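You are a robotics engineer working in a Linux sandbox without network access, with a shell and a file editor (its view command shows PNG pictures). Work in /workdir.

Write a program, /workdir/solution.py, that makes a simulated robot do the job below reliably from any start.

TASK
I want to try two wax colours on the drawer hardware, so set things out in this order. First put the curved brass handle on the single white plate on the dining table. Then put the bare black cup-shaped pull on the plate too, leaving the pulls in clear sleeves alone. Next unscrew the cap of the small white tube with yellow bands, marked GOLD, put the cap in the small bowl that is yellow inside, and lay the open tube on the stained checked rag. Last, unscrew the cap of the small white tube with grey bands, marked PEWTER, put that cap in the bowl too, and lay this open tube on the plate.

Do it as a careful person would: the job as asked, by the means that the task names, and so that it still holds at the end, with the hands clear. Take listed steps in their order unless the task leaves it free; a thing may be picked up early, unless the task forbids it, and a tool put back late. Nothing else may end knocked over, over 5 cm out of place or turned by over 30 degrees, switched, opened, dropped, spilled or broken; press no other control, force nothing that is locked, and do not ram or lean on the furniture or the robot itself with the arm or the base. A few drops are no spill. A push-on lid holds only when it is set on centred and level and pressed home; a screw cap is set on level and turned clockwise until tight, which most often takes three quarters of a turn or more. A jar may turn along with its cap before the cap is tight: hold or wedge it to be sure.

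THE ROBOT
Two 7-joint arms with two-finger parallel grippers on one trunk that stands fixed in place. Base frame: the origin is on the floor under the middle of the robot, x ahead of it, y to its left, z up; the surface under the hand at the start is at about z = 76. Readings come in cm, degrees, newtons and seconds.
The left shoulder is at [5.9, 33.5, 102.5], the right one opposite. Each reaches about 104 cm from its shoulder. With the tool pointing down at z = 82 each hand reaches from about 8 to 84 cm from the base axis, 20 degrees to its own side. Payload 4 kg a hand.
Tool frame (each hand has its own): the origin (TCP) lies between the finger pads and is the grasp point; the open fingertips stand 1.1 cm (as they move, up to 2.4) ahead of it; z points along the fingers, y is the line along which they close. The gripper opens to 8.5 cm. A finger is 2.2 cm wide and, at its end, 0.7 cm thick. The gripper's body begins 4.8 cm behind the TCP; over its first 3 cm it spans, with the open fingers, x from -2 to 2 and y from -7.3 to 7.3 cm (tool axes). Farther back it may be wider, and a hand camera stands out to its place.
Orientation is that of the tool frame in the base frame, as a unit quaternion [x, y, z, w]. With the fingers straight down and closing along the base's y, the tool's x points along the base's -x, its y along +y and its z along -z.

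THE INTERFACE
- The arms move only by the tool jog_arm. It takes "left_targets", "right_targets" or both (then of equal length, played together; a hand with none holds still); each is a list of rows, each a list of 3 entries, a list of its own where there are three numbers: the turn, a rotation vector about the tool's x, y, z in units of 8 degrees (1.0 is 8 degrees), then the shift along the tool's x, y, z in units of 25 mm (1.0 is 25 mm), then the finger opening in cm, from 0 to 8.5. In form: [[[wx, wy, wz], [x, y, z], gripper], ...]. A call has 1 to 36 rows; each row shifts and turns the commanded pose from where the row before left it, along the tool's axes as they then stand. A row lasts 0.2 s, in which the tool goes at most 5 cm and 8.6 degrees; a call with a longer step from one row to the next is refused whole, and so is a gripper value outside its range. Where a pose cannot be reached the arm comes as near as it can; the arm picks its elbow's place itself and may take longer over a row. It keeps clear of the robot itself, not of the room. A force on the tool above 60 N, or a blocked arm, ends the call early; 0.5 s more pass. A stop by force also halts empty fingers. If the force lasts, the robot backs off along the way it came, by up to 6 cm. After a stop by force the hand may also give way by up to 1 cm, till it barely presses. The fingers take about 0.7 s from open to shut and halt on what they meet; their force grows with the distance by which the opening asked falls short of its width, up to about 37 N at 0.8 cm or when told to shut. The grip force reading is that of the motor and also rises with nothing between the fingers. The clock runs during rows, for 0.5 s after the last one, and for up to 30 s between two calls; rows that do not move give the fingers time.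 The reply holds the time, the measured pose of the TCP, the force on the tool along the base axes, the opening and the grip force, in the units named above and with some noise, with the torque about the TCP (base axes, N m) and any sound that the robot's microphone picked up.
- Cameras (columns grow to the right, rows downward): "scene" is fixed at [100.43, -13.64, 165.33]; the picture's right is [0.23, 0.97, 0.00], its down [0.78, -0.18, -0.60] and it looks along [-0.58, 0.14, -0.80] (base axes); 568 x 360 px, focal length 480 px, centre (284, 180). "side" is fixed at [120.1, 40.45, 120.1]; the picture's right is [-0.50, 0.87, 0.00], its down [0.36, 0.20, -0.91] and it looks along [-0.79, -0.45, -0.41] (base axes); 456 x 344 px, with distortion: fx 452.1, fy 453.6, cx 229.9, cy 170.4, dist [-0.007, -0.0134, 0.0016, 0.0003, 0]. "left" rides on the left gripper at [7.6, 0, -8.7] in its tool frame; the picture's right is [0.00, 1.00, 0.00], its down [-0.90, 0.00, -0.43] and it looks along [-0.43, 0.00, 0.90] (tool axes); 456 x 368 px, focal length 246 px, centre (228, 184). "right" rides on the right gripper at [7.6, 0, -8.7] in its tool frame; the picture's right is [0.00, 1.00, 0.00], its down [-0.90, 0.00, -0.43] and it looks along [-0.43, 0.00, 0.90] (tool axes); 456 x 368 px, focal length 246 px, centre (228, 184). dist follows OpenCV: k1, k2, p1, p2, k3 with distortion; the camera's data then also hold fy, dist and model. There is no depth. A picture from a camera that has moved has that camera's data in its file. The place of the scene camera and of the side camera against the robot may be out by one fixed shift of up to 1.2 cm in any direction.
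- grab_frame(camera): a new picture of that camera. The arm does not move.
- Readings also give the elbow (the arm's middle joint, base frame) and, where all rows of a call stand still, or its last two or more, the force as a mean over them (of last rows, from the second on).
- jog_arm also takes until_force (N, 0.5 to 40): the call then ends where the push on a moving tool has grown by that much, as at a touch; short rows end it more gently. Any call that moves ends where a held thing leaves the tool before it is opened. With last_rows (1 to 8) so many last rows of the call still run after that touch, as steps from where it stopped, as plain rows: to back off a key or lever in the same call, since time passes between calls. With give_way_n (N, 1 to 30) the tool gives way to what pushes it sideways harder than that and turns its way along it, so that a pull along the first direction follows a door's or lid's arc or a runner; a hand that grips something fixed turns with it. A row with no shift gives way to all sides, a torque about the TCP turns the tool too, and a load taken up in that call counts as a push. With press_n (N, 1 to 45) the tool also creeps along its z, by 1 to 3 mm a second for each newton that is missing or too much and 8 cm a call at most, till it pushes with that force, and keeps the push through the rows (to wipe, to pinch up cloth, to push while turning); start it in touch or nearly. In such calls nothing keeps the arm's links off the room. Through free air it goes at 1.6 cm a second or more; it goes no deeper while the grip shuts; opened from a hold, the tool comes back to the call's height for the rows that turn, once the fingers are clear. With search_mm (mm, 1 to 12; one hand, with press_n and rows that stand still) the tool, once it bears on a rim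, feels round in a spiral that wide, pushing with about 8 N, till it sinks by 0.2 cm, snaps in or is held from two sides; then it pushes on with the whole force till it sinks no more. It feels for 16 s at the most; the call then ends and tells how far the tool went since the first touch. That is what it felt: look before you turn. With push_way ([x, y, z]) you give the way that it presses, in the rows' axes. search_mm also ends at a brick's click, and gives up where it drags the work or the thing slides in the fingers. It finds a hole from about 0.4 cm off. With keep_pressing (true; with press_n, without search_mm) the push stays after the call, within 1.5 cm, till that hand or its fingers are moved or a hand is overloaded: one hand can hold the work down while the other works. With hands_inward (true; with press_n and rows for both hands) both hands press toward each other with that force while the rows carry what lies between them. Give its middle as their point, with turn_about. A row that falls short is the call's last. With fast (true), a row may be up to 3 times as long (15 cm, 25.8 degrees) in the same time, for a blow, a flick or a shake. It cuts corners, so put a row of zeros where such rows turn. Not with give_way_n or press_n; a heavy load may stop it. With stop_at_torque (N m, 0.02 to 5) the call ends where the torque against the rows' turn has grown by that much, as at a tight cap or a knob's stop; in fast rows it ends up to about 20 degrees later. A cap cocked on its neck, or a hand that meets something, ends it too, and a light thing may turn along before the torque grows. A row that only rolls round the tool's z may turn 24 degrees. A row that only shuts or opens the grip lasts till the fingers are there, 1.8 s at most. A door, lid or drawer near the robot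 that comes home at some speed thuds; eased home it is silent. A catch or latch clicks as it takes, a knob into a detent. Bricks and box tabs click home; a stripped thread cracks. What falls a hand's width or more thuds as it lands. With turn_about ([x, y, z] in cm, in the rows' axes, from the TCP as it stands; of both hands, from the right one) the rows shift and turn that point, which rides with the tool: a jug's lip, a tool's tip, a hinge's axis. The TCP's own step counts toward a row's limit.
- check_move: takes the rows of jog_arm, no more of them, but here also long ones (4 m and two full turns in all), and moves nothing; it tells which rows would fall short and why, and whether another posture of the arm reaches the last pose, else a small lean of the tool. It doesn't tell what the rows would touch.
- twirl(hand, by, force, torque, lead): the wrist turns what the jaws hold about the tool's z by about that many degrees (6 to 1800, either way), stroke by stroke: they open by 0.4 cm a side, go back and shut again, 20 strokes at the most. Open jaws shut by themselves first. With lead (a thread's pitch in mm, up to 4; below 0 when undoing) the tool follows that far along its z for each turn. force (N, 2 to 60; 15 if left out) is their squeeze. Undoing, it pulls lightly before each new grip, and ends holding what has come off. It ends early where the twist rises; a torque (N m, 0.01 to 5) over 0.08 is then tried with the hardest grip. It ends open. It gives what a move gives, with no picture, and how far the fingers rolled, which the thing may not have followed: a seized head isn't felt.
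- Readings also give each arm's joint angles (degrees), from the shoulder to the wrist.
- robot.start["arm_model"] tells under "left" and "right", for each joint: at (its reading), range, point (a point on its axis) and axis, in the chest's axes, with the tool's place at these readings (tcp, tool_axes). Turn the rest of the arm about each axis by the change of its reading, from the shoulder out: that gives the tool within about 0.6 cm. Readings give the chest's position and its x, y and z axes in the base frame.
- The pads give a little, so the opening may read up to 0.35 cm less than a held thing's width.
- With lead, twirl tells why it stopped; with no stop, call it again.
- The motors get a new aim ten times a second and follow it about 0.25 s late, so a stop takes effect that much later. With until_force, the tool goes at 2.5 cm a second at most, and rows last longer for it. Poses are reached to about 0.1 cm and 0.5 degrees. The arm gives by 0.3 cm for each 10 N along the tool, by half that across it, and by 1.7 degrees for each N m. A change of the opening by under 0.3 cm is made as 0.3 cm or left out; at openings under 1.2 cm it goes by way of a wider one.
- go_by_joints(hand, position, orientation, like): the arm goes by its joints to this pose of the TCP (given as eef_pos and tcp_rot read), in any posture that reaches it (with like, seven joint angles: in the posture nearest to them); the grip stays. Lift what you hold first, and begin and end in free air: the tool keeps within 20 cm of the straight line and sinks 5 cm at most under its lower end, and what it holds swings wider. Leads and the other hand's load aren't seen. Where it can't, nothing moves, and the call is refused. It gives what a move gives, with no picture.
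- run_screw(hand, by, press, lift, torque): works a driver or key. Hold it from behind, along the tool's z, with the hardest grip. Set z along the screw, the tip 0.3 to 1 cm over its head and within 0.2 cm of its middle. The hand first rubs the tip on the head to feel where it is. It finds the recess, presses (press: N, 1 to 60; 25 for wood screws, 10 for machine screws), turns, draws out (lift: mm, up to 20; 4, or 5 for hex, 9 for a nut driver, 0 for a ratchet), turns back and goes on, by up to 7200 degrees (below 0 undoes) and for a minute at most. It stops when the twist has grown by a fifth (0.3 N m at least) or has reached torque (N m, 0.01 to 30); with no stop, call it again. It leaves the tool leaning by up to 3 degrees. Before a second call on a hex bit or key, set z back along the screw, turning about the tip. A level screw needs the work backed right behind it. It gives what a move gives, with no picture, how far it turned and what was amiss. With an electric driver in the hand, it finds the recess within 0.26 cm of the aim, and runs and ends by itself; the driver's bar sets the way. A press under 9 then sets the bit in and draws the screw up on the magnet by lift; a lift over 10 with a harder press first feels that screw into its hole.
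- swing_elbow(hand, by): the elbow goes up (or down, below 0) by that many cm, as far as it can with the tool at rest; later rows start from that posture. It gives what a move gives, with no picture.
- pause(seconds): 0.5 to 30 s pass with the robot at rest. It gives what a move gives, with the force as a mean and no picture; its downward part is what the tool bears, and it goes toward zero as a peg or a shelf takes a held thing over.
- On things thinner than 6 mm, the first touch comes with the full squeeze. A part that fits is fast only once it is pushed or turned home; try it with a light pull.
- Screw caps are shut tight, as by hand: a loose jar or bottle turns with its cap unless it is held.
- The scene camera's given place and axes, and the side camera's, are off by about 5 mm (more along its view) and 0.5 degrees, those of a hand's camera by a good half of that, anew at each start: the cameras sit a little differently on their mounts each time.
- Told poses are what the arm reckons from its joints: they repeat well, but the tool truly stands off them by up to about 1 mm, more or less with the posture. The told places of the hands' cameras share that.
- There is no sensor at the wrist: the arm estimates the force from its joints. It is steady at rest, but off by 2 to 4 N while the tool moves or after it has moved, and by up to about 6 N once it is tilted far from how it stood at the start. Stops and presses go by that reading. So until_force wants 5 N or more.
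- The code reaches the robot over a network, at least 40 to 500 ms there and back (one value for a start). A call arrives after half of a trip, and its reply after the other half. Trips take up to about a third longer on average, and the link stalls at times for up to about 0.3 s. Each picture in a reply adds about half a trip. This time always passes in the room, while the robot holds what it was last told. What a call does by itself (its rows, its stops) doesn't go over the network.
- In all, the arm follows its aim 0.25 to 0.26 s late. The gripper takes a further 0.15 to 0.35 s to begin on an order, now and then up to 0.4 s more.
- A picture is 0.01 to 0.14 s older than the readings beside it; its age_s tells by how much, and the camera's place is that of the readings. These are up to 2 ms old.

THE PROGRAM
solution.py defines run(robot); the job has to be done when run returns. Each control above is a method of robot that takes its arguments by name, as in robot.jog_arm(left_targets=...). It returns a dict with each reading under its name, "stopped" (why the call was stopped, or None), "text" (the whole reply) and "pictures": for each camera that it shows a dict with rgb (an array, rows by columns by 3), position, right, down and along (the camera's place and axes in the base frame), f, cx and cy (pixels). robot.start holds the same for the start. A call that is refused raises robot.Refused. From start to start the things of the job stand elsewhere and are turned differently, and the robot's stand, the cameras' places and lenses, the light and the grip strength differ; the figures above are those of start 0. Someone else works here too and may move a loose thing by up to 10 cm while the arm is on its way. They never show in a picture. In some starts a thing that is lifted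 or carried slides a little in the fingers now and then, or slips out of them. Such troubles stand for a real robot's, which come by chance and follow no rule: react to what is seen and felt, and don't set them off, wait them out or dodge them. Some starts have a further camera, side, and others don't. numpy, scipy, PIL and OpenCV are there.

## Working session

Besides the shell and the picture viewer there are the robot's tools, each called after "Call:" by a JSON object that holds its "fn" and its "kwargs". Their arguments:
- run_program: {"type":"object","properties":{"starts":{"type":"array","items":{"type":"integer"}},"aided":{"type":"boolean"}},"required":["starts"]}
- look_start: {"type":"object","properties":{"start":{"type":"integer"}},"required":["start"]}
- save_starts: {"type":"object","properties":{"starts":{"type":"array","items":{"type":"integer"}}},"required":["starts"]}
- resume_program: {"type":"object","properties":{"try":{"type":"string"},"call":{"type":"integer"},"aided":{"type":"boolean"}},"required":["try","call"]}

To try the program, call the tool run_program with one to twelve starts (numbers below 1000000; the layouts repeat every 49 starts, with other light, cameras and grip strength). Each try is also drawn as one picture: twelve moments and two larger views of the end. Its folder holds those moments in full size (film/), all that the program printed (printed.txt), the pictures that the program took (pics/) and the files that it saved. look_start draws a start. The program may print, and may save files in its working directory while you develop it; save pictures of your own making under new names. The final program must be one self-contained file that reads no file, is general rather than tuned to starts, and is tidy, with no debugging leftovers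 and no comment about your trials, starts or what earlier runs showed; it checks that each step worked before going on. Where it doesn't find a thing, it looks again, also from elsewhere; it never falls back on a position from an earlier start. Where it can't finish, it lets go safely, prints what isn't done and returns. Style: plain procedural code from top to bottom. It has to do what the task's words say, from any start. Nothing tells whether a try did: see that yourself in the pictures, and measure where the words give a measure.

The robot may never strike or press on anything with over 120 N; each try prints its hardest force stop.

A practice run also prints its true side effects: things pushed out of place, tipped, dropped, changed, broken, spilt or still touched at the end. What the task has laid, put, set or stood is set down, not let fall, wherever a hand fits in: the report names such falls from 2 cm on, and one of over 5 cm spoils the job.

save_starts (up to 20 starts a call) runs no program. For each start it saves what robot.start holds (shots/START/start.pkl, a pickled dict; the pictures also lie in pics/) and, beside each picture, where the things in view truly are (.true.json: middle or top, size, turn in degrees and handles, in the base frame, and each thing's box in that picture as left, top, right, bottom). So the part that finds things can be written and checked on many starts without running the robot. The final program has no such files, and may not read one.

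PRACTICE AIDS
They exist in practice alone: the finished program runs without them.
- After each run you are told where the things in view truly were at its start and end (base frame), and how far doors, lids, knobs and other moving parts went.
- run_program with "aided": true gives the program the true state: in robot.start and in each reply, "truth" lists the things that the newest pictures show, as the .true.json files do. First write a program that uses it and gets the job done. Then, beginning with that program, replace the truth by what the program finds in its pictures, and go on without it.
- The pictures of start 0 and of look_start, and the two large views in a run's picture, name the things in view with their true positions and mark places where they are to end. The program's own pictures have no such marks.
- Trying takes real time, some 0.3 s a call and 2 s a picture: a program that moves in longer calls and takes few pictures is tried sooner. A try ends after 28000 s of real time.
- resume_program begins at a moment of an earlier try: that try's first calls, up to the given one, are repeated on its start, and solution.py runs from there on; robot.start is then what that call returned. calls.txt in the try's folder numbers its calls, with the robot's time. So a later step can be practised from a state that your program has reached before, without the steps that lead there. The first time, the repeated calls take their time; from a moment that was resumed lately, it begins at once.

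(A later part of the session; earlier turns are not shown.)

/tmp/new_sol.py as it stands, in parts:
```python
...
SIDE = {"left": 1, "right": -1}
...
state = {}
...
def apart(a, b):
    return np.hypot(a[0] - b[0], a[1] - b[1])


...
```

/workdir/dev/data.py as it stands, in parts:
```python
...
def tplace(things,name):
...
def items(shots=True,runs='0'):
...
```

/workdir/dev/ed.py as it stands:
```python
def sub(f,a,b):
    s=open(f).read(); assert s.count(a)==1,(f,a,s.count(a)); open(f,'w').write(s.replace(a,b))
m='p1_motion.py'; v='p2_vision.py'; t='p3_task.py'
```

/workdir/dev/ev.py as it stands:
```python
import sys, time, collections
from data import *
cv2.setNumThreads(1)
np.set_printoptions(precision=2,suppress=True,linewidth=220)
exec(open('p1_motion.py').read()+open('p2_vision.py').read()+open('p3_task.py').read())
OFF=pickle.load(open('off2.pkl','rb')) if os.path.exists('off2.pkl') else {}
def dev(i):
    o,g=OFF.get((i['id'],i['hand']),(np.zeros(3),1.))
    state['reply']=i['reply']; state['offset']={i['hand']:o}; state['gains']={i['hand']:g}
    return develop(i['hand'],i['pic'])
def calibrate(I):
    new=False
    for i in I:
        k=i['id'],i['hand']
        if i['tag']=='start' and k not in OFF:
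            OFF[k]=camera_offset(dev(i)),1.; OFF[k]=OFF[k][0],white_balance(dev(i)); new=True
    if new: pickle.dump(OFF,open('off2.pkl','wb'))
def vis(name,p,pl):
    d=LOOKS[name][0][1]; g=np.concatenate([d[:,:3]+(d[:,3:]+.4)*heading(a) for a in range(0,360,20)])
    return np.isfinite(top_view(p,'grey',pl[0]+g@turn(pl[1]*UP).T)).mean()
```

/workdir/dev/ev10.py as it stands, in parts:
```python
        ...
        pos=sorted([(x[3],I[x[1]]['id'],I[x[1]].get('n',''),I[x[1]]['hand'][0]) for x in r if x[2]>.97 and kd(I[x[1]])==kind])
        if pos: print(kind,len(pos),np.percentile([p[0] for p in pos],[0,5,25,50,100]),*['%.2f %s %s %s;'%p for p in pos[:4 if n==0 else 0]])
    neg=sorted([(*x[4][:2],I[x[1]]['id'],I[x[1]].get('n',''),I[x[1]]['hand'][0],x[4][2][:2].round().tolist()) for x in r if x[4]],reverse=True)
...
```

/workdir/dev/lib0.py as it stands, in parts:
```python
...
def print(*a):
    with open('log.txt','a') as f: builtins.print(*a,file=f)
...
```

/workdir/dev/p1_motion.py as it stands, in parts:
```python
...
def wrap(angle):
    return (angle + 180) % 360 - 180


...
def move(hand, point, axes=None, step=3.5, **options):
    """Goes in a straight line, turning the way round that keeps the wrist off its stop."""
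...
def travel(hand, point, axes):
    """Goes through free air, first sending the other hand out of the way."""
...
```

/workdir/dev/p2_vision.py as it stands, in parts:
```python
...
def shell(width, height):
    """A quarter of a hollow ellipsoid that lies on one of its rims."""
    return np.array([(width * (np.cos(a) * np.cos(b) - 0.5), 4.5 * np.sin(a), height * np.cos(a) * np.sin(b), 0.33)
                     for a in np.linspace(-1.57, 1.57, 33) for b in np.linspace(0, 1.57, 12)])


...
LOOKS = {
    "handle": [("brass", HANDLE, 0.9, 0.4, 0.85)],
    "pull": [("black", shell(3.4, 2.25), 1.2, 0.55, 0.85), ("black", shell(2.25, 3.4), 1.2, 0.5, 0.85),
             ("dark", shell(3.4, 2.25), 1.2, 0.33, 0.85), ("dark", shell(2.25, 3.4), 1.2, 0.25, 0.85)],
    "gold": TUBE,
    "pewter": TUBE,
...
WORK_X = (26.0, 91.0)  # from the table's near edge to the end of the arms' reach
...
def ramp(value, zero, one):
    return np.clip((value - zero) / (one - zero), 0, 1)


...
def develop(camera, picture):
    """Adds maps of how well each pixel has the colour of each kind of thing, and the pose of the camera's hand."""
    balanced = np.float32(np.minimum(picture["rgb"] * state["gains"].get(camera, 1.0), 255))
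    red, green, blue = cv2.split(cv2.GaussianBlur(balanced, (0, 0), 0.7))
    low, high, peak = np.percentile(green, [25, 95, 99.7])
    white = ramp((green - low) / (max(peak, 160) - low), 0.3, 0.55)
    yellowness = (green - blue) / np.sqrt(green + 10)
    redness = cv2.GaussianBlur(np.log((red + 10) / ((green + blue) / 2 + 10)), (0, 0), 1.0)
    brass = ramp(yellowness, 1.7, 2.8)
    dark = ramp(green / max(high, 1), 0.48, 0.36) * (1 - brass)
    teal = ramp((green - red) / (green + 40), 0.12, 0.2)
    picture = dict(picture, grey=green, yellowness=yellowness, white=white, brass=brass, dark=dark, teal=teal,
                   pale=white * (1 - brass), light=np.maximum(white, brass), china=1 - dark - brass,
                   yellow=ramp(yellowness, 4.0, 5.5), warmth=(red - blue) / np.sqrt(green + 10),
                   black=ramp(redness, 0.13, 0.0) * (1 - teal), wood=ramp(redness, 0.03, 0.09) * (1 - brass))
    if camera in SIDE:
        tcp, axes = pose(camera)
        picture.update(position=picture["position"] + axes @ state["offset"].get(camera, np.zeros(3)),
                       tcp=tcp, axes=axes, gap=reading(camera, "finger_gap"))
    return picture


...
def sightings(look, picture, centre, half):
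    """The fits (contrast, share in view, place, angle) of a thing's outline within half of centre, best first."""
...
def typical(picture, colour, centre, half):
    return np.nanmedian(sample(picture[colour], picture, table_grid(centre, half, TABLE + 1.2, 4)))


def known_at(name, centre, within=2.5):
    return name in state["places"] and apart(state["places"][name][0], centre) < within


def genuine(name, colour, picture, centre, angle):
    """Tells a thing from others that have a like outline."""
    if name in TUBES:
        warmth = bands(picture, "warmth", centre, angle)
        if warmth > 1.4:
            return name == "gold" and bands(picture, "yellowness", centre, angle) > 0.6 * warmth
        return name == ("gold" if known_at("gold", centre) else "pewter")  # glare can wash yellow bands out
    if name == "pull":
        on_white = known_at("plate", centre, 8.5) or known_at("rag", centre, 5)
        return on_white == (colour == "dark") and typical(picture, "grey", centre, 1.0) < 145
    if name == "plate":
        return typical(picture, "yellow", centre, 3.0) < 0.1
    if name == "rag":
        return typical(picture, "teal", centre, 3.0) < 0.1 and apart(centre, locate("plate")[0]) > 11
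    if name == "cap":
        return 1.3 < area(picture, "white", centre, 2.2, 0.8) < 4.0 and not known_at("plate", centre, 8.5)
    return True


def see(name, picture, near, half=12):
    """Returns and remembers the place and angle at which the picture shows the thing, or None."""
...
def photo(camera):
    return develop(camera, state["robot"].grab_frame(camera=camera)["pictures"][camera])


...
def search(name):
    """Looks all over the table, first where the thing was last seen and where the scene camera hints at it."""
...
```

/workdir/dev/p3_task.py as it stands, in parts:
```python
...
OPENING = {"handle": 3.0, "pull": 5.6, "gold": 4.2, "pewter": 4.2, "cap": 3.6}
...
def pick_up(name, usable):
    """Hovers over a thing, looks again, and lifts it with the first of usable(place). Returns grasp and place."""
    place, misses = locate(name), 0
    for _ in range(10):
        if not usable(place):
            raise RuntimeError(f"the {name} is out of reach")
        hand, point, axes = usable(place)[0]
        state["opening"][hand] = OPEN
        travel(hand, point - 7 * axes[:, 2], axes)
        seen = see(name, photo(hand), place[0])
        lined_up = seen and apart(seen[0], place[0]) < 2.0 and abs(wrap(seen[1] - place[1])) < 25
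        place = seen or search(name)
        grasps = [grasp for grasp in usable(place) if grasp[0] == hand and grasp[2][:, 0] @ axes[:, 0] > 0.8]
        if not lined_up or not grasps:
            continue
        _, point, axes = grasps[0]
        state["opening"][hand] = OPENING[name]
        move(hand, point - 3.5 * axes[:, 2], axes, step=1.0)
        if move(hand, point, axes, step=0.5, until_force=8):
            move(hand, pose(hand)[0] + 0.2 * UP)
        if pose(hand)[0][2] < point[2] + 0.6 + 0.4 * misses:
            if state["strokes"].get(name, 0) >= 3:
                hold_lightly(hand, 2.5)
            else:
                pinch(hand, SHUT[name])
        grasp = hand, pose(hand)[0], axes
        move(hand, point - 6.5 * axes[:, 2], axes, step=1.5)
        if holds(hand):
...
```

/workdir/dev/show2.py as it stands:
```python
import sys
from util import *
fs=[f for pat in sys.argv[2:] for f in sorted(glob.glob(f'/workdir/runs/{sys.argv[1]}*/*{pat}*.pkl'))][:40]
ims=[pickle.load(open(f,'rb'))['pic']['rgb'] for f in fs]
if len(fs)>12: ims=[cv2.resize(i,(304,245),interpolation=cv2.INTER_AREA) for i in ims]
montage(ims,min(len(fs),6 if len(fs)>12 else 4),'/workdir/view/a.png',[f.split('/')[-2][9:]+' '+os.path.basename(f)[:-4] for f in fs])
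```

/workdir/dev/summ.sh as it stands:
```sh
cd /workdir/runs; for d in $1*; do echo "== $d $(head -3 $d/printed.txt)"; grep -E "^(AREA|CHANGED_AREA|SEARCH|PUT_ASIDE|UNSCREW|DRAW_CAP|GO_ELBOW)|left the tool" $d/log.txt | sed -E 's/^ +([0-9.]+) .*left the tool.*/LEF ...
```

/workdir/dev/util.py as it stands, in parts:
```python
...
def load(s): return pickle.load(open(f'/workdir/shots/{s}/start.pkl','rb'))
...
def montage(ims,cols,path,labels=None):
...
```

```bash
bash /workdir/dev/summ.sh 030; cd /workdir/runs; c(){ sed -E 's/ q \[.*\] e [0-9]+//' | cut -c1-150; }; sed -n '/AREA brass/,$p' 030_start181/log.txt | c | head -60; cd ../dev; python - <<'EOF'
from util import *
fs=sorted(glob.glob('/workdir/runs/030_start181/p*_*.pkl'))
fs=[f for f in fs if 'scene' not in f and ('pull' in f or 'carryto' in f)][1:9]
montage([pickle.load(open(f,'rb'))['pic']['rgb'] for f in fs],4,'/workdir/view/a.png',[os.path.basename(f)[:-4] for f in fs])
EOF
```

```text
== 030_start164 
S plate;brass 11.8;LEFT@41.3;dark 34.0;S bowl;D;U;pale 1.8;12.1;D;U;pale 3.7;11.2;
== 030_start170 
S plate;S handle;brass 10.2;dark 19.4;S bowl;D;U;pale 1.8;10.1;D;U;pale 3.7;9.7;
== 030_start171 
S plate;S handle;brass 11.3;dark 29.9;S bowl;LEFT@95.8;D;U;pale 2.1;11.1;D;U;pale 4.2;13.4;
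== 030_start173 
S plate;S handle;brass 12.4;dark 32.0;S bowl;D;U;pale 1.8;12.5;PUT_ASIDE right [49.4 -7.6 76. ];D;U;pale 3.7;13.4;
== 030_start174 
S plate;S handle;brass 11.6;dark 26.5;D;U;pale 2.0;11.2;PUT_ASIDE right [49.2 -7.8 76. ];D;U;pale 4.0;10.3;
== 030_start176 
S handle;brass 11.4;dark 26.2;S bowl;D;U;pale 2.2;11.4;D;U;pale 4.3;10.6;
== 030_start177 
S handle;brass 12.0;dark 25.2;S bowl;D;U;pale 1.9;9.6;PUT_ASIDE right [49.  -7.8 76. ];D;U;pale 3.8;12.0;
== 030_start179 
S plate;S handle;brass 11.7;S plate;dark 34.1;S bowl;D;U;pale 2.0;13.4;D;U;pale 4.0;12.4;
== 030_start180 
S handle;brass 11.9;dark 29.6;S bowl;LEFT@74.9;D;U;pale 1.9;10.8;LEFT@197.0;UNSCREW pewter False;S pewter;D;U;pale 3.9;12.9;
== 030_start181 Stopped: the pull is nowhere to be seen. Not done: pull on the plate, GOLD cap in the bowl, open GOLD tube on the rag, PEWTER cap in the bowl, open PEWTER tube on the plate.
S plate;S handle;brass 11.4;LEFT@53.4;S pull;
== 030_start182 
S plate;brass 11.8;LEFT@52.6;dark 30.9;S bowl;D;U;pale 1.9;14.2;PUT_ASIDE right [49. -8. 76.];D;U;pale 3.8;12.5;
== 030_start185 
S plate;S handle;brass 11.7;LEFT@60.9;dark 32.8;S bowl;D;U;pale 1.8;12.2;D;U;pale 3.7;12.9;
AREA brass 11.4
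SIGHTINGS black 0.71/1.00@59.0,13.2,148 0.57/0.68@38.8,1.8,180 0.34/1.00@75.8,9.7,300
SEE pull (array([58.95, 13.17]), 148) true ([59.0, 13.1, 77.1], 57.0, 0)
   43.4 r 11 [ 41.88 -35.98 102.17] 167 [-0. -0.] g 8.5 8.52 0.1 F [-0.2, -1.1, 2.0] 
   45.9 l 10 [59.   13.14 85.49] 58 [-0. -0.] g 8.5 8.52 0.1 F [1.1, 1.1, 0.1] 
PIC 14 pickup-pull left
SIGHTINGS black 0.81/1.00@59.0,13.1,148 0.25/0.91@51.1,16.4,314 0.00/0.62@70.0,11.9,54
SEE pull (array([59.05, 13.07]), 148) true ([59.0, 13.1, 77.1], 57.0, 0)
   47.8 l 4 [58.96 13.11 81.88] 58 [-0. -0.] g 5.6 5.64 0.1 F [0.6, -0.5, -0.2] 
   49.8 l 7 [59.05 13.1  78.52] 58 [-0. -0.] g 5.6 5.64 0.2 F [1.3, 0.2, -0.2] 
   51.8 l 3 [59.06 13.08 78.57] 58 [-0.  0.] g 0.0 1.11 27.7 F [1.9, 0.0, 0.3] 
   53.4 l 5 [59.06 13.03 84.89] 58 [-0.  0.] g 0.0 0.0 22.9 F [1.6, 1.2, 0.2] STOP stopped in row 5 (left hand): the held thing left the tool; the com
   54.2 l 1 [59.05 13.02 85.01] 58 [-0.  0.] g 0.0 0.0 22.8 F [1.3, 1.0, 0.0] 
   55.8 l 1 [59.06 13.07 85.44] 58 [ 0. -0.] g 8.5 6.93 0.1 F [1.4, 1.0, 0.4] 
PIC 15 pickup-pull left
SIGHTINGS black 0.09/0.82@52.2,16.1,332
SIGHTINGS black 0.08/0.76@52.9,16.4,340
SIGHTINGS dark 0.00/0.82@53.0,15.9,344 -0.00/0.57@46.6,12.2,34
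SIGHTINGS dark 0.59/0.30@45.6,22.4,84 -0.00/0.82@52.8,15.7,342 -0.00/0.64@47.2,11.9,28
SEE pull None true ([52.9, 16.2, 78.0], 68.0, 90)
PIC 16 search-pull scene
SIGHTINGS black 0.59/1.00@44.8,-22.9,298 0.51/1.00@46.5,-11.5,120 0.46/0.78@96.5,26.9,106
   59.0 l 6 [ 59.48  18.92 102.05] 30 [ 0. -0.] g 8.5 8.52 0.1 F [-0.2, 0.1, 0.1] 
PIC 17 search-pull left
SIGHTINGS black 0.31/1.00@52.7,16.8,350 0.28/0.99@75.0,9.1,302 0.21/1.00@65.0,-1.7,250
SIGHTINGS black 0.34/1.00@53.0,16.3,338 0.27/1.00@64.9,-1.3,70 0.24/0.75@39.9,27.9,212
SIGHTINGS dark 0.19/0.97@63.2,-4.2,172 0.16/1.00@42.8,30.0,24 0.01/0.83@75.3,42.5,242
SIGHTINGS dark 0.44/0.60@79.4,49.2,64 0.19/1.00@42.6,29.6,22 0.09/1.00@44.1,25.9,224
SEE pull None true ([52.9, 16.2, 78.0], 68.0, 90)
   65.3 l 19 [ 69.34  17.96 101.98] -180 [-0. -0.] g 8.5 8.52 0.0 F [1.2, 1.0, -0.2] 
PIC 18 search-pull left
SIGHTINGS black 0.37/1.00@52.6,16.5,334 0.31/1.00@64.4,-1.7,70 0.25/1.00@76.9,9.9,302
SIGHTINGS black 0.35/1.00@53.0,16.5,336 0.31/1.00@39.8,5.4,188 0.30/1.00@64.5,-1.3,76
SIGHTINGS dark 0.08/0.81@45.3,28.6,24 0.05/1.00@38.8,10.4,262 0.00/0.72@81.3,38.7,330
SIGHTINGS dark 0.10/0.89@44.6,27.4,202 0.08/1.00@40.2,11.5,292 0.07/0.81@45.9,28.2,18
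SEE pull None true ([52.9, 16.2, 78.0], 68.0, 90)
   69.9 l 8 [ 43.24  18.05 101.96] -180 [-0. -0.] g 8.5 8.52 0.0 F [0.1, 0.8, 0.6] 
PIC 19 search-pull left
SIGHTINGS black 0.41/1.00@39.2,4.1,196 0.31/1.00@52.8,16.9,348 0.25/1.00@38.3,27.7,336
SIGHTINGS black 0.42/1.00@39.7,0.6,350 0.39/1.00@39.9,3.2,6 0.38/1.00@53.0,16.5,340
SIGHTINGS dark 0.24/0.98@22.3,8.2,4 0.15/1.00@20.9,18.6,178 0.15/1.00@42.7,30.3,24
SIGHTINGS dark 0.19/1.00@22.8,9.0,4 0.17/1.00@42.5,29.9,22 0.14/0.79@21.4,27.8,16
SEE pull None true ([52.9, 16.2, 78.0], 68.0, 90)
   74.4 l 6 [ 42.07  36.03 102.1 ] -152 [0. 0.] g 8.5 8.52 0.0 F [2.3, 0.7, -0.9] 
   77.5 r 9 [ 43.4   -6.21 102.08] 180 [0. 0.] g 8.5 8.52 0.1 F [2.3, -0.4, 0.4] 
PIC 20 search-pull right
SIGHTINGS black 0.59/1.00@45.2,-23.7,290 0.51/1.00@46.9,-13.6,284 0.36/1.00@39.2,0.8,166
SIGHTINGS black 0.65/1.00@44.8,-23.2,116 0.55/1.00@46.7,-12.9,112 0.37/1.00@39.7,3.7,8
SIGHTINGS dark 0.53/0.64@46.9,23.5,70 0.26/1.00@45.5,-18.3,150 0.28/0.78@20.8,4.9,192
SIGHTINGS dark 0.27/1.00@45.2,-18.5,154 0.19/0.88@21.5,3.6,198 0.19/0.83@21.6,-15.3,0
SEE pull None true ([52.9, 16.2, 78.0], 68.0, 90)
   81.5 r 4 [ 56.26  -5.96 101.94] 180 [-0.  0.] g 8.5 8.52 0.2 F [0.9, -0.5, 0.5] 
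PIC 21 search-pull right
SIGHTINGS black 0.50/1.00@46.4,-12.9,116 0.57/0.88@45.0,-23.4,124 0.38/1.00@52.7,16.8,344
SIGHTINGS black 0.59/1.00@46.9,-13.4,288 0.64/0.83@45.1,-23.4,118 0.37/1.00@52.9,16.5,342
SIGHTINGS dark 0.29/0.84@45.2,-19.7,328 0.04/0.83@62.6,-31.1,230 0.00/0.55@68.3,-27.4,176
SIGHTINGS dark 0.30/0.86@45.3,-19.5,332 0.13/0.73@61.2,-32.3,0 0.00/0.75@44.9,25.5,232
SEE pull None true ([52.9, 16.2, 78.0], 68.0, 90)
   86.8 r 8 [ 43.38 -29.88 102.12] -180 [-0. -0.] g 8.5 8.52 0.0 F [0.8, -0.2, 0.4] 
PIC 22 search-pull right
```

View /workdir/view/a.png

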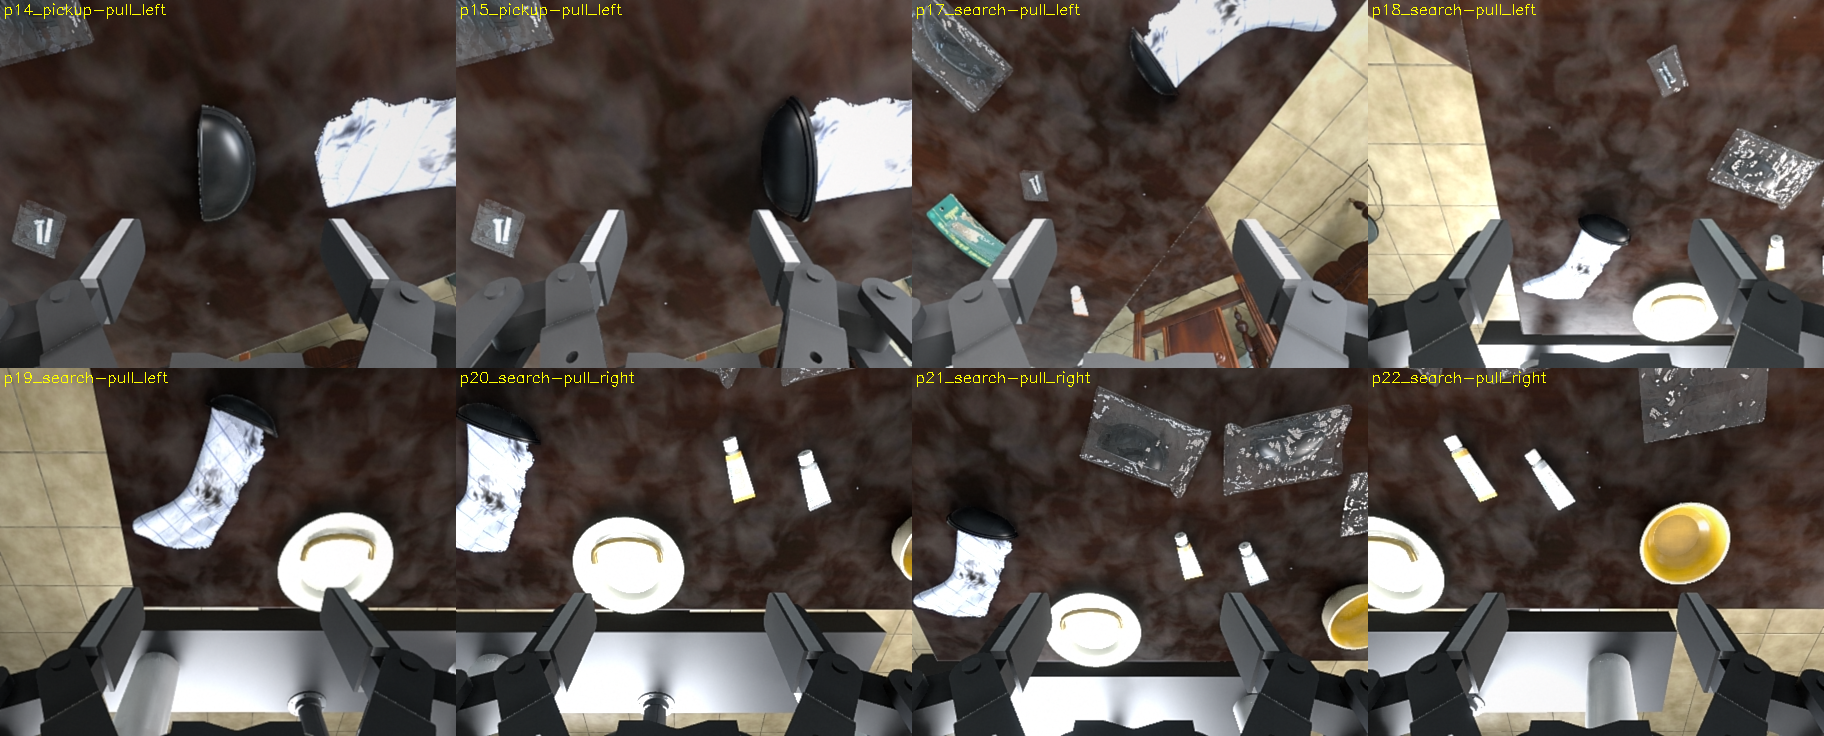

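```bash
cd /workdir/dev; export OMP_NUM_THREADS=1 OPENBLAS_NUM_THREADS=1; cat > ev14.py <<'EOF'
# variants of the pull's colour map
from ev import *
from multiprocessing import Pool
N='pull'
I=items(); calibrate(I)
I=[i for i in I if (i['tag']=='start' and i['id'][0]=='s') or i['tag'] in('search-pull','pickup-pull')]
def variants(p):
    g=p['grey']; med=np.median(g)
    big=cv2.morphologyEx(np.float32(p['white']),cv2.MORPH_OPEN,np.ones((9,9),np.uint8))
    w=np.float32(p['wood']*(1-p['white'])); loc=(cv2.GaussianBlur(np.float32(g*w),(0,0),30)+1e-3*med)/(cv2.GaussianBlur(w,(0,0),30)+1e-3)
    return dict(A=p['black'],B=p['black']*(1-big),W=p['black']*(1-p['white']),C=p['black']*ramp(g/med,1.8,1.2),D=p['black']*ramp(g/loc,1.6,1.1))
def one(k):
    i=I[k]; p=dev(i); out=[]
    pl=tplace(i['things'],N); v=vis(N,p,pl) if pl else 0
    p.update(variants(p))
    for m in sys.argv[1]:
        S=[s for look in LOOKS[N][:2] for s in sightings((m,)+look[1:],p,p['tcp'],12 if 'pickup' in i['tag'] else 30)]
        S=[s for s in S if s[1]>.85 and s[0]>.15 and WORK_X[0]<s[2][0]<WORK_X[1] and typical(p,'grey',s[2],1.)<145]
        hit=[s[0] for s in S if pl and apart(s[2],pl[0])<2]
        miss=[s for s in S if not(pl and apart(s[2],pl[0])<3)]
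        out.append((m,(i['id'],i.get('n',''),i['hand'][0],i['tag']),v,max(hit,default=0),max(miss,key=lambda s:s[0]) if miss else None,pl and tuple(pl[0][:2].round().tolist())))
    return out
t=time.time(); print(len(I))
R=[r for o in Pool(2).map(one,range(len(I)),4) for r in o]; print(time.time()-t)
pickle.dump(R,open('pullvar.pkl','wb'))
first={}
for r in R:
    if r[5]: first.setdefault(r[1][0],r[5])
for m in sys.argv[1]:
    r=[x for x in R if x[0]==m]; print('==',m)
    for tag in('start','search-pull','pickup-pull'):
        print(tag,np.percentile([x[3] for x in r if x[2]>.97 and x[1][3]==tag and x[5]==first[x[1][0]]],[0,5,25,50,100]),end='; ')
    G=collections.defaultdict(list)
    for x in r:
        if x[2]>.9 and x[5]!=first[x[1][0]]: G[x[1][0][1:].replace('start',''),x[5]].append(x[3])
    print('\n dropped',*['%s n%d %.2f/%.2f;'%(k[0],len(g),np.median(g),max(g)) for k,g in G.items()])
    neg=sorted([(x[4][0],*x[1][:2],x[4][2][:2].round().tolist()) for x in r if x[4]],reverse=True)
    print(' neg',*['%.2f %s %s %s;'%p for p in neg[:6]])
EOF
timeout 560 python ev14.py ABWCD
```

```text
466
```

```bash
cd /workdir/dev; export OMP_NUM_THREADS=1 OPENBLAS_NUM_THREADS=1; pkill -f ev14.py; python ev14.py ABWCD > ev14.out 2>&1; cat ev14.out
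```

```text
Still running in the background as job /tmp/bash_jobs.1000/f68dda214741 (pid 7044).
```

```bash
cat /workdir/dev/ev14.out
```

```text
466
1016.5094194412231
== A
start [0.   0.   0.76 0.82 0.91]; search-pull [0.6  0.61 0.8  0.87 0.92]; pickup-pull [0.62 0.75 0.82 0.87 0.93]; 
 dropped 23_86 n4 0.57/0.67; 24_31 n2 0.61/0.62; 26_129 n1 0.93/0.93; 26_129 n2 0.83/0.91; 26_129 n1 0.64/0.64; 26_129 n9 0.00/0.32; 26_209 n2 0.90/0.90; 26_209 n2 0.67/0.78; 26_209 n2 0.71/0.72; 26_209 n31 0.00/0.00; 26_36 n2 0.56/0.66; 26_36 n3 0.64/0.73; 26_36 n3 0.66/0.67; 26_36 n3 0.49/0.66; 27_209 n2 0.91/0.92; 28_116 n1 0.70/0.70; 29_168 n2 0.65/0.70; 29_172 n2 0.86/0.87; 30_181 n19 0.38/0.50;
 neg 0.41 019_start2 p21 [76.0, 9.0]; 0.41 030_start181 p34 [76.0, 10.0]; 0.41 030_start181 p24 [76.0, 10.0]; 0.39 030_start181 p40 [76.0, 10.0]; 0.39 s570  [66.0, -6.0]; 0.38 023_start86 p21 [76.0, 14.0];
== B
start [0.   0.3  0.77 0.82 0.91]; search-pull [0.59 0.6  0.8  0.86 0.91]; pickup-pull [0.45 0.59 0.69 0.82 0.92]; 
 dropped 23_86 n4 0.69/0.73; 24_31 n2 0.63/0.64; 26_129 n1 0.84/0.84; 26_129 n2 0.70/0.80; 26_129 n1 0.55/0.55; 26_129 n9 0.00/0.32; 26_209 n2 0.68/0.73; 26_209 n2 0.68/0.78; 26_209 n2 0.69/0.72; 26_209 n31 0.67/0.74; 26_36 n2 0.56/0.66; 26_36 n3 0.61/0.73; 26_36 n3 0.52/0.61; 26_36 n3 0.49/0.66; 27_209 n2 0.74/0.77; 28_116 n1 0.70/0.70; 29_168 n2 0.65/0.70; 29_172 n2 0.86/0.87; 30_181 n19 0.74/0.82;
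 neg 0.52 s33  [59.0, 1.0]; 0.52 s66  [43.0, -0.0]; 0.50 s33  [59.0, 0.0]; 0.48 s98  [52.0, 12.0]; 0.47 s37  [38.0, -4.0]; 0.46 s82  [59.0, 0.0];
== W
start [0.   0.3  0.76 0.82 0.9 ]; search-pull [0.53 0.54 0.75 0.79 0.91]; pickup-pull [0.38 0.52 0.63 0.77 0.92]; 
 dropped 23_86 n4 0.66/0.78; 24_31 n2 0.60/0.63; 26_129 n1 0.81/0.81; 26_129 n2 0.69/0.76; 26_129 n1 0.57/0.57; 26_129 n9 0.27/0.32; 26_209 n2 0.59/0.65; 26_209 n2 0.63/0.73; 26_209 n2 0.63/0.63; 26_209 n31 0.66/0.72; 26_36 n2 0.55/0.63; 26_36 n3 0.58/0.72; 26_36 n3 0.52/0.63; 26_36 n3 0.52/0.58; 27_209 n2 0.65/0.71; 28_116 n1 0.63/0.63; 29_168 n2 0.70/0.70; 29_172 n2 0.87/0.89; 30_181 n19 0.74/0.84;
 neg 0.52 s33  [59.0, 1.0]; 0.52 s66  [43.0, -0.0]; 0.50 s33  [59.0, 0.0]; 0.48 s98  [52.0, 12.0]; 0.47 s37  [38.0, -4.0]; 0.46 s82  [59.0, 0.0];
== C
start [0.   0.55 0.69 0.77 0.87]; search-pull [0.28 0.28 0.51 0.65 0.88]; pickup-pull [0.   0.   0.38 0.53 0.93]; 
 dropped 23_86 n4 0.59/0.79; 24_31 n2 0.60/0.61; 26_129 n1 0.60/0.60; 26_129 n2 0.46/0.48; 26_129 n1 0.61/0.61; 26_129 n9 0.32/0.43; 26_209 n2 0.43/0.45; 26_209 n2 0.60/0.67; 26_209 n2 0.63/0.64; 26_209 n31 0.23/0.68; 26_36 n2 0.57/0.63; 26_36 n3 0.48/0.52; 26_36 n3 0.62/0.62; 26_36 n3 0.57/0.61; 27_209 n2 0.42/0.43; 28_116 n1 0.50/0.50; 29_168 n2 0.43/0.47; 29_172 n2 0.79/0.86; 30_181 n19 0.71/0.81;
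 neg 0.58 026_start129 p37 [69.0, -1.0]; 0.52 s66  [43.0, -0.0]; 0.50 023_start86 p24 [63.0, 1.0]; 0.50 028_start116 p13 [64.0, -0.0]; 0.49 s33  [59.0, 1.0]; 0.48 026_start129 p33 [69.0, -0.0];
== D
start [0.   0.   0.16 0.25 0.47]; search-pull [0.   0.   0.23 0.35 0.79]; pickup-pull [0.   0.   0.   0.   0.79]; 
 dropped 23_86 n4 0.41/0.71; 24_31 n2 0.49/0.51; 26_129 n1 0.31/0.31; 26_129 n2 0.00/0.00; 26_129 n1 0.48/0.48; 26_129 n9 0.50/0.68; 26_209 n2 0.21/0.23; 26_209 n2 0.45/0.52; 26_209 n2 0.57/0.57; 26_209 n31 0.00/0.59; 26_36 n2 0.11/0.22; 26_36 n3 0.21/0.30; 26_36 n3 0.19/0.23; 26_36 n3 0.00/0.00; 27_209 n2 0.12/0.23; 28_116 n1 0.46/0.46; 29_168 n2 0.34/0.38; 29_172 n2 0.28/0.28; 30_181 n19 0.59/0.74;
 neg 0.52 s66  [43.0, -0.0]; 0.43 s37  [38.0, -4.0]; 0.41 s33  [58.0, 5.0]; 0.38 026_start129 p15 [69.0, -1.0]; 0.38 024_start2 p11 [38.0, -14.0]; 0.37 s98  [52.0, 12.0];
```

```bash
cd /workdir/dev; export OMP_NUM_THREADS=1 OPENBLAS_NUM_THREADS=1; python - <<'EOF'
from ed import *
sub(v,'''    "pull": [("black", shell(3.4, 2.25), 1.2, 0.55, 0.85), ("black", shell(2.25, 3.4), 1.2, 0.5, 0.85),
             ("dark", shell(3.4, 2.25), 1.2, 0.33, 0.85), ("dark", shell(2.25, 3.4), 1.2, 0.25, 0.85)],
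''','''    "pull": [(colour, shell(*lie), 1.2, 0.53, 0.85)
             for colour in ("neutral", "dull", "black") for lie in ((3.4, 2.25), (2.25, 3.4))],
''')
s=open(v).read()
a=s.index('    picture = dict(picture, grey=green'); b=s.index('    if camera in SIDE:')
s=s[:a]+'''    neutral = ramp(redness, 0.13, 0.0) * (1 - teal)
    wood = ramp(redness, 0.03, 0.09) * (1 - brass) * (1 - white)
    wood_tone = (cv2.GaussianBlur(green * wood, (0, 0), 30) + 0.04) / (cv2.GaussianBlur(wood, (0, 0), 30) + 0.001)
    picture = dict(picture, grey=green, yellowness=yellowness, warmth=(red - blue) / np.sqrt(green + 10),
                   white=white, pale=white * (1 - brass), light=np.maximum(white, brass), china=1 - dark - brass,
                   brass=brass, yellow=ramp(yellowness, 4.0, 5.5), teal=teal, wood=wood, dark=dark,
                   neutral=neutral, dull=neutral * (1 - white), black=neutral * ramp(green / wood_tone, 1.6, 1.1))
'''+s[b:]
open(v,'w').write(s)
sub(v,'''        on_white = known_at("plate", centre, 8.5) or known_at("rag", centre, 5)
        return on_white == (colour == "dark") and typical(picture, "grey", centre, 1.0) < 145
''','''        on_white = known_at("plate", centre, 8.5) or known_at("rag", centre, 5)
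        return not (on_white and colour == "neutral") and typical(picture, "grey", centre, 1.0) < 145
''')
EOF
cat > ev15.py <<'EOF'
from ev import *
from multiprocessing import Pool
N='pull'
I=items(); calibrate(I)
I=[i for i in I if i['tag'] in('putonplate-pull',) or (i['tag'] in('search-bowl','search-rag','search-gold','search-pewter') )]
def one(k):
    i=I[k]; p=dev(i)
    pl=tplace(i['things'],N); v=vis(N,p,pl) if pl else 0
    pp=tplace(i['things'],'plate'); state['places']={'plate':pp} if pp else {}
    hit=[];miss=[]
    for n,look in enumerate(LOOKS[N]):
        S=[s for s in sightings(look,p,p['tcp'],30) if s[1]>.85 and WORK_X[0]<s[2][0]<WORK_X[1] and genuine(N,look[0],p,*s[2:])]
        hit.append(max([s[0] for s in S if pl and apart(s[2],pl[0])<1],default=0))
        miss+=[(round(s[0],2),n,i['id'],i['n'],s[2][:2].round().tolist()) for s in S if not(pl and apart(s[2],pl[0])<2)]
    return v,hit,miss,i['tag']
print(len(I))
R=Pool(2).map(one,range(len(I)),4)
for tag in('put','search'):
    H=np.array([r[1] for r in R if r[0]>.97 and r[3].startswith(tag)]); print(tag,len(H)); print(np.percentile(H,[0,10,50,90],axis=0))
print(*sorted([m for r in R for m in r[2]],reverse=True)[:8],sep='\n')
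EOF
timeout 570 python ev15.py
```

```text
126
put 49
[[0.   0.   0.   0.   0.   0.  ]
 [0.   0.   0.   0.   0.   0.  ]
 [0.   0.   0.4  0.   0.   0.  ]
 [0.   0.   0.54 0.   0.1  0.11]]
search 14
[[0.   0.   0.   0.   0.   0.  ]
 [0.   0.   0.   0.   0.   0.  ]
 [0.   0.   0.35 0.   0.   0.  ]
 [0.   0.   0.59 0.34 0.08 0.29]]
(np.float64(0.49), 3, '028_start116', 'p17', [38.0, 8.0])
(np.float32(0.47), 0, '030_start177', 'p17', [65.0, -75.0])
(np.float64(0.46), 3, '029_start161', 'p16', [42.0, -1.0])
(np.float64(0.44), 3, '029_start163', 'p16', [33.0, 4.0])
(np.float64(0.44), 3, '024_start98', 'p09', [51.0, 12.0])
(np.float64(0.44), 3, '024_start2', 'p14', [39.0, -10.0])
(np.float64(0.42), 3, '028_start36', 'p20', [37.0, 1.0])
(np.float64(0.41), 5, '024_start2', 'p14', [39.0, -11.0])
```

```bash
cd /workdir/dev; python - <<'EOF'
from ed import *
sub(v,'''    "pull": [(colour, shell(*lie), 1.2, 0.53, 0.85)
             for colour in ("neutral", "dull", "black") for lie in ((3.4, 2.25), (2.25, 3.4))],
''','''    "pull": [(colour, shape, 1.2, least, 0.85)
             for colour, least in (("neutral", 0.53), ("dull", 0.57), ("black", 0.55), ("dark", 0.3))
             for shape in (shell(3.4, 2.25), shell(2.25, 3.4))],
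''')
sub(v,'''        return not (on_white and colour == "neutral") and typical(picture, "grey", centre, 1.0) < 145
''','''        return colour != ("neutral" if on_white else "dark") and typical(picture, "grey", centre, 1.0) < 145
''')
sub(t,'''        seen = see(name, photo(hand), place[0])
        lined_up = seen and apart(seen[0], place[0]) < 2.0 and abs(wrap(seen[1] - place[1])) < 25
        place = seen or search(name)
''','''        seen = see(name, photo(hand), place[0]) or search(name)
        lined_up = apart(seen[0], place[0]) < 2.0 and abs(wrap(2 * (seen[1] - place[1]))) < 50
        place = seen
''')
sub(t,'''        state["opening"][hand] = OPENING[name]
        move(hand, point - 3.5 * axes[:, 2], axes, step=1.0)
''','''        state["opening"][hand] = OPENING[name]
        travel(hand, point - 7 * axes[:, 2], axes)
        move(hand, point - 3.5 * axes[:, 2], axes, step=1.0)
''')
EOF
awk 'length>120{print FILENAME":"FNR": "length": "$0}' p1_motion.py p2_vision.py p3_task.py; cat p1_motion.py p2_vision.py p3_task.py dev_log.py > ../solution.py; cat t_drop.py t_drop1.py; cat ev9.py | head -30
```

```text
# ---- experiment: let things fall on purpose. DROPS: (calling function, thing or hand) -> how many times
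def _drop(hand):
    o=state['opening'][hand]; log('DROP',hand)
    _jog(hand,[((0,0,0),(0,0,0))]*1,opening=4.5); _jog(hand,[((0,0,0),(0,0,0))]*1,opening=o); _jog(hand,[((0,0,0),(0,0,0))]*2)
def _stack():
    f=_sys._getframe(1); n=[]
    while f:
        n.append(f.f_code.co_name+('-'+str(f.f_locals.get('name',f.f_locals.get('count'))) if 'name' in f.f_code.co_varnames[:f.f_code.co_argcount] or 'count' in f.f_code.co_varnames[:f.f_code.co_argcount] else '')); f=f.f_back
    return n
_move=move
def move(hand,*a,**k):
    r=_move(hand,*a,**k)
    st=_stack()
    for d in DROPS:
        if d[-1]>0 and holds(hand) and pose(hand)[0][2]>83.5 and all(x in st or x==hand for x in d[:-1]):
            d[-1]-=1; _drop(hand); break
    return r
DROPS=[]
_open_tube=open_tube
def open_tube(name):
    _open_tube(name)
    _drop('left')
    if name=='pewter': _drop('right')
from ev import *
from multiprocessing import Pool
I=items(); calibrate(I)
I=[i for i in I if (i['tag']=='start' and i['id'][0]=='s') or i['tag'] in('survey','gold_hover','pewter_hover','pickup-gold','pickup-pewter')]
def one(k):
    i=I[k]; p=dev(i); out=[]
    for n in TUBES:
        pl=tplace(i['things'],n)
        if not pl or vis(n,p,pl)<.99 or pl[0][1]>0: continue
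        a=[match(n,p,pl[0],1.5,10,pl[1]+f+np.arange(-8,9,4))[0].max() for f in(0,180)]
        s=sightings(n,p,pl[0],3)[0]
        out.append((n,k,a[0],a[0]-a[1],s[0],abs(wrap(s[3]-pl[1])),bands(p,'yellowness',*s[2:]),bands(p,'orange',*s[2:])))
    return out
R=[r for o in Pool(2).map(one,range(len(I)),4) for r in o]
for n in TUBES:
  for st in(0,1):
    A=np.array([r[2:] for r in R if r[0]==n and st==(I[r[1]]['tag'] in('start','survey'))]); print(n,st,len(A),'score margin contrast ang yellow orange'); print(np.percentile(A,[0,2,50,98,100],axis=0))
for r in sorted(R,key=lambda r:r[4])[:5]+sorted(R,key=lambda r:r[3])[:4]: print(I[r[1]]['id'],I[r[1]]['tag'],r[0],np.array(r[2:]))
```

Call:
{"fn": "run_program", "kwargs": {"starts": [181], "aided": true}}

```text
start 181: the program ran to its end; ended at 325 s after 180 calls; force stops 0; side effects: none; picture: runs/031_start181/film.png
truly, at the start (base frame, cm): curved brass handle middle [73.5, -10.5, 76.5], turned 97.0 degrees; tea plate middle [31.8, 2.2, 77.0], turned -15.0 degrees; cup pull middle [59.0, 13.1, 77.1], turned 57.0 degrees; gold wax tube middle [46.6, -13.6, 76.7], turned 110.0 degrees; small bowl middle [37.5, -42.2, 78.3], turned -150.0 degrees; checked rag middle [42.9, 23.0, 76.3], its own corners [[37.8, 31.7, 76.8], [35.5, 21.0, 76.3], [52.8, 15.3, 76.1], [53.7, 19.9, 76.6]], 100% lying open; pewter wax tube middle [45.3, -24.0, 76.7], turned 120.0 degrees; tube cap middle [48.5, -22.1, 77.2], turned 120.0 degrees; tube cap middle [50.1, -12.3, 77.2], turned 110.0 degrees; pull sleeve middle [61.9, -24.3, 77.0], its own corners [[65.4, -16.6, 76.8], [56.2, -17.8, 76.4], [59.2, -32.1, 77.0], [67.3, -30.7, 77.0]], 92% lying open; wrapped cup pull middle [62.2, -25.4, 77.2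], turned 100.0 degrees; pull sleeve middle [62.7, -6.8, 77.0], its own corners [[55.8, -11.7, 76.9], [64.4, -15.3, 76.4], [69.0, -1.4, 77.0], [61.2, 1.4, 77.0]], 93% lying open; empty sleeve middle [56.0, -42.8, 76.1], its own corners [[52.7, -51.2, 76.2], [61.9, -49.5, 76.3], [59.2, -34.8, 76.1], [50.2, -36.4, 76.3]], 100% lying open; wrapped cup pull middle [63.0, -5.7, 77.2], turned -110.0 degrees; machine screw middle [75.2, 9.5, 76.4], turned 37.0 degrees; machine screw middle [75.8, 9.2, 76.4], turned -142.0 degrees
truly, at the end (base frame, cm): curved brass handle middle [36.1, 2.6, 77.6], turned -102.0 degrees; tea plate middle [32.6, 2.1, 77.0], turned -14.0 degrees; cup pull middle [29.4, 2.3, 77.6], turned 87.0 degrees; gold wax tube middle [43.7, 22.1, 76.9], turned -121.0 degrees; small bowl middle [37.5, -42.2, 78.3], turned -150.0 degrees; checked rag middle [42.9, 23.0, 76.3], its own corners [[37.8, 31.6, 76.9], [35.5, 21.0, 76.3], [52.7, 15.3, 76.1], [53.7, 19.8, 76.8]], 100% lying open; pewter wax tube middle [34.0, 2.8, 77.2], turned 175.0 degrees; tube cap middle [38.4, -41.2, 77.4], turned 71.0 degrees; tube cap middle [36.4, -43.1, 77.4], turned -138.0 degrees; empty sleeve middle [56.0, -42.8, 76.1], its own corners [[52.7, -51.2, 76.2], [61.9, -49.5, 76.3], [59.2, -34.8, 76.1], [50.2, -36.4, 76.3]], 100% lying open; wrapped cup pull middle [62.2, -25.4, 77.2], turned 100.0 degrees; pull sleeve middle [61.9, -24.3, 77.0], its own corners [[65.4, -16.6, 76.8], [56.2, -17.8, 76.4], [59.2, -32.1, 77.0], [67.3, -30.7, 77.0]], 92% lying open; pull sleeve middle [73.2, -40.0, 77.0], its own corners [[65.3, -37.2, 76.8], [67.3, -46.4, 76.4], [81.3, -42.1, 77.0], [79.2, -34.2, 77.1]], 92% lying open; wrapped cup pull middle [74.3, -39.7, 77.2], turned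 -165.0 degrees; pull sleeve middle [62.7, -6.8, 77.0], its own corners [[55.8, -11.7, 76.9], [64.4, -15.3, 76.4], [69.0, -1.4, 77.0], [61.2, 1.4, 77.0]], 93% lying open; machine screw middle [69.7, -58.1, 76.3], turned -20.0 degrees
```

```bash
bash /workdir/dev/summ.sh 031; cd /workdir/runs; c(){ sed -E 's/ q \[.*\] e [0-9]+//' | cut -c1-130; }; sed -n '/SEARCH handle/,/AREA dark/p' 031_start181/log.txt | grep -v -E "SIGHT|PIC" | c; grep -n -E "^ *(2[5-9]|3[0-2])\b" 030_start181/calls.txt | cut -c1-80; cd ../dev; python show2.py 031_start181 carryto-plate putonplate pickup-pull laytube-pewter
```

```text
== 031_start181 
S plate;S handle;brass 10.9;dark 24.4;S bowl;D;U;S bowl;pale 2.0;10.1;LEFT@212.2;D;U;pale 4.0;16.0;
SEARCH handle (array([ 72.1, -10.6,  76. ]), np.int64(186))
   16.2 r 11 [ 72.08 -10.69  85.49] 96 [-0. -0.] g 8.5 8.52 0.0 F [1.6, -1.1, 1.0] 
SEE handle (array([ 72. , -10.7]), 186) true ([73.5, -10.5, 76.5], 97.0, 0)
   19.1 r 1 [ 71.95 -10.69  85.59] 96 [ 0. -0.] g 3.0 3.0 0.1 F [0.7, -0.7, 0.2] 
   20.4 r 4 [ 72.01 -10.7   81.96] 96 [ 0. -0.] g 3.0 3.0 0.0 F [1.2, -2.1, 0.3] 
   22.4 r 7 [ 72.03 -10.69  78.46] 96 [ 0. -0.] g 3.0 3.0 0.0 F [2.4, -1.8, 0.2] 
   24.2 r 3 [ 72.03 -10.68  78.46] 96 [ 0. -0.] g 0.0 0.96 28.1 F [2.6, -1.9, 0.0] 
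   25.8 r 5 [ 71.99 -10.71  84.94] 96 [-0.  0.] g 0.0 0.96 28.0 F [0.2, -0.3, 0.0] 
   29.9 r 18 [30.04 -1.35 89.09] -115 [-0.  0.] g 0.0 0.96 27.8 F [1.1, -2.3, 0.1] 
SEE plate (array([32. ,  2.4]), 0) true ([31.8, 2.2, 77.0], -15.0, 0)
   31.5 r 4 [38.1   2.41 84.35] -90 [-0. -0.] g 0.0 0.96 28.0 F [0.5, -1.1, -0.7] 
   32.7 r 3 [38.2   2.36 83.21] -90 [ 0. -0.] g 0.0 0.96 28.0 F [-0.8, -0.6, 0.3] 
   35.5 r 11 [38.13  2.36 80.12] -90 [0. 0.] g 0.0 0.96 27.8 F [0.2, -0.2, 1.8] 
   37.2 r 3 [38.11  2.36 80.14] -90 [0. 0.] g 2.16 2.13 0.0 F [0.2, 0.0, 2.1] 
   38.6 r 4 [38.07  2.29 83.13] -90 [0. 0.] g 2.16 2.13 0.0 F [1.6, -1.0, 0.0] 
   39.4 r 1 [38.09  2.36 84.49] -90 [0. 0.] g 2.16 2.13 0.0 F [0.2, -0.7, 0.2] 
SET_DOWN right True
   41.2 r 4 [30.59 -0.55 92.96] -115 [-0. -0.] g 8.5 8.52 0.0 F [2.1, -1.0, -0.2] 
SEE plate (array([32.2,  2.2]), 0) true ([32.3, 2.1, 77.0], -15.0, 0)
AREA brass 10.9
SEE pull (array([58.95, 13.17]), 148) true ([59.0, 13.1, 77.1], 57.0, 0)
   45.5 r 11 [ 41.97 -36.1  101.98] 167 [0. 0.] g 8.5 8.52 0.0 F [0.2, -0.9, 1.6] 
   48.1 l 10 [59.05 13.23 85.37] 58 [-0.  0.] g 8.5 8.52 0.1 F [1.2, 0.0, 0.5] 
SEE pull (array([59.05, 12.97]), 148) true ([59.0, 13.1, 77.1], 57.0, 0)
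   50.0 l 1 [59.04 12.98 85.51] 58 [0. 0.] g 5.6 5.64 0.1 F [1.1, 0.7, 0.5] 
   51.4 l 4 [59.05 12.98 81.96] 58 [ 0. -0.] g 5.6 5.64 0.1 F [0.7, -0.1, 0.1] 
   53.4 l 7 [59.04 13.01 78.48] 58 [-0.  0.] g 5.6 5.64 0.1 F [1.5, 1.4, 1.2] 
   55.3 l 3 [59.01 13.   78.55] 58 [-0.  0.] g 0.0 1.08 28.5 F [2.5, 1.7, 0.7] 
   56.9 l 5 [59.1  12.97 84.93] 58 [-0.  0.] g 0.0 1.08 27.7 F [1.7, -0.5, -1.2] 
   59.1 l 8 [33.75  5.74 88.96] 65 [ 0. -0.] g 0.0 1.08 27.4 F [1.0, 0.5, -0.7] 
SEE plate (array([32.6,  2.2]), 0) true ([32.3, 2.1, 77.0], -15.0, 0)
   61.4 l 7 [28.77  2.18 84.42] 90 [-25.   0.] g 0.0 1.08 28.0 F [2.2, -0.2, -0.6] 
   63.1 l 6 [28.72  2.23 81.74] 90 [-25.  -0.] g 0.0 1.08 27.5 F [2.5, 1.4, -2.9] 
   66.0 l 11 [28.74  2.18 79.16] 90 [-25.  -0.] g 0.0 1.08 27.7 F [1.9, 0.2, 0.0] STOP stopped in row 11 (left hand): the force on
   66.7 l 1 [28.73  2.17 79.25] 90 [-25.  -0.] g 0.0 1.08 27.7 F [2.1, -0.2, -1.5] 
   68.9 l 8 [30.22  2.18 79.69] 90 [-25.  -0.] g 4.38 4.35 0.1 F [1.6, -0.3, -2.7] 
   70.0 l 3 [30.22  2.17 79.69] 90 [-25.  -0.] g 4.38 4.35 0.1 F [1.7, -0.3, -2.6] 
   71.2 l 3 [31.45  2.2  82.45] 90 [-25.  -0.] g 4.38 4.35 0.3 F [1.0, -0.8, -0.8] 
   72.2 l 2 [31.4   2.21 84.46] 90 [-25.  -0.] g 4.38 4.35 0.0 F [1.5, -1.4, -1.5] 
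SET_DOWN left True
   73.5 l 4 [32.57  5.36 92.99] 90 [0. 0.] g 8.5 8.52 0.0 F [0.5, -0.1, -0.6] 
SEE plate (array([32.5,  2.2]), 0) true ([32.3, 2.1, 77.0], -15.0, 0)
AREA dark 24.4
25:25 45.9 s jog_arm
26:26 46.1 s grab_frame
27:27 47.8 s jog_arm
28:28 49.8 s jog_arm
29:29 51.8 s jog_arm
30:30 53.4 s jog_arm
31:31 54.2 s jog_arm
32:32 55.8 s jog_arm
```

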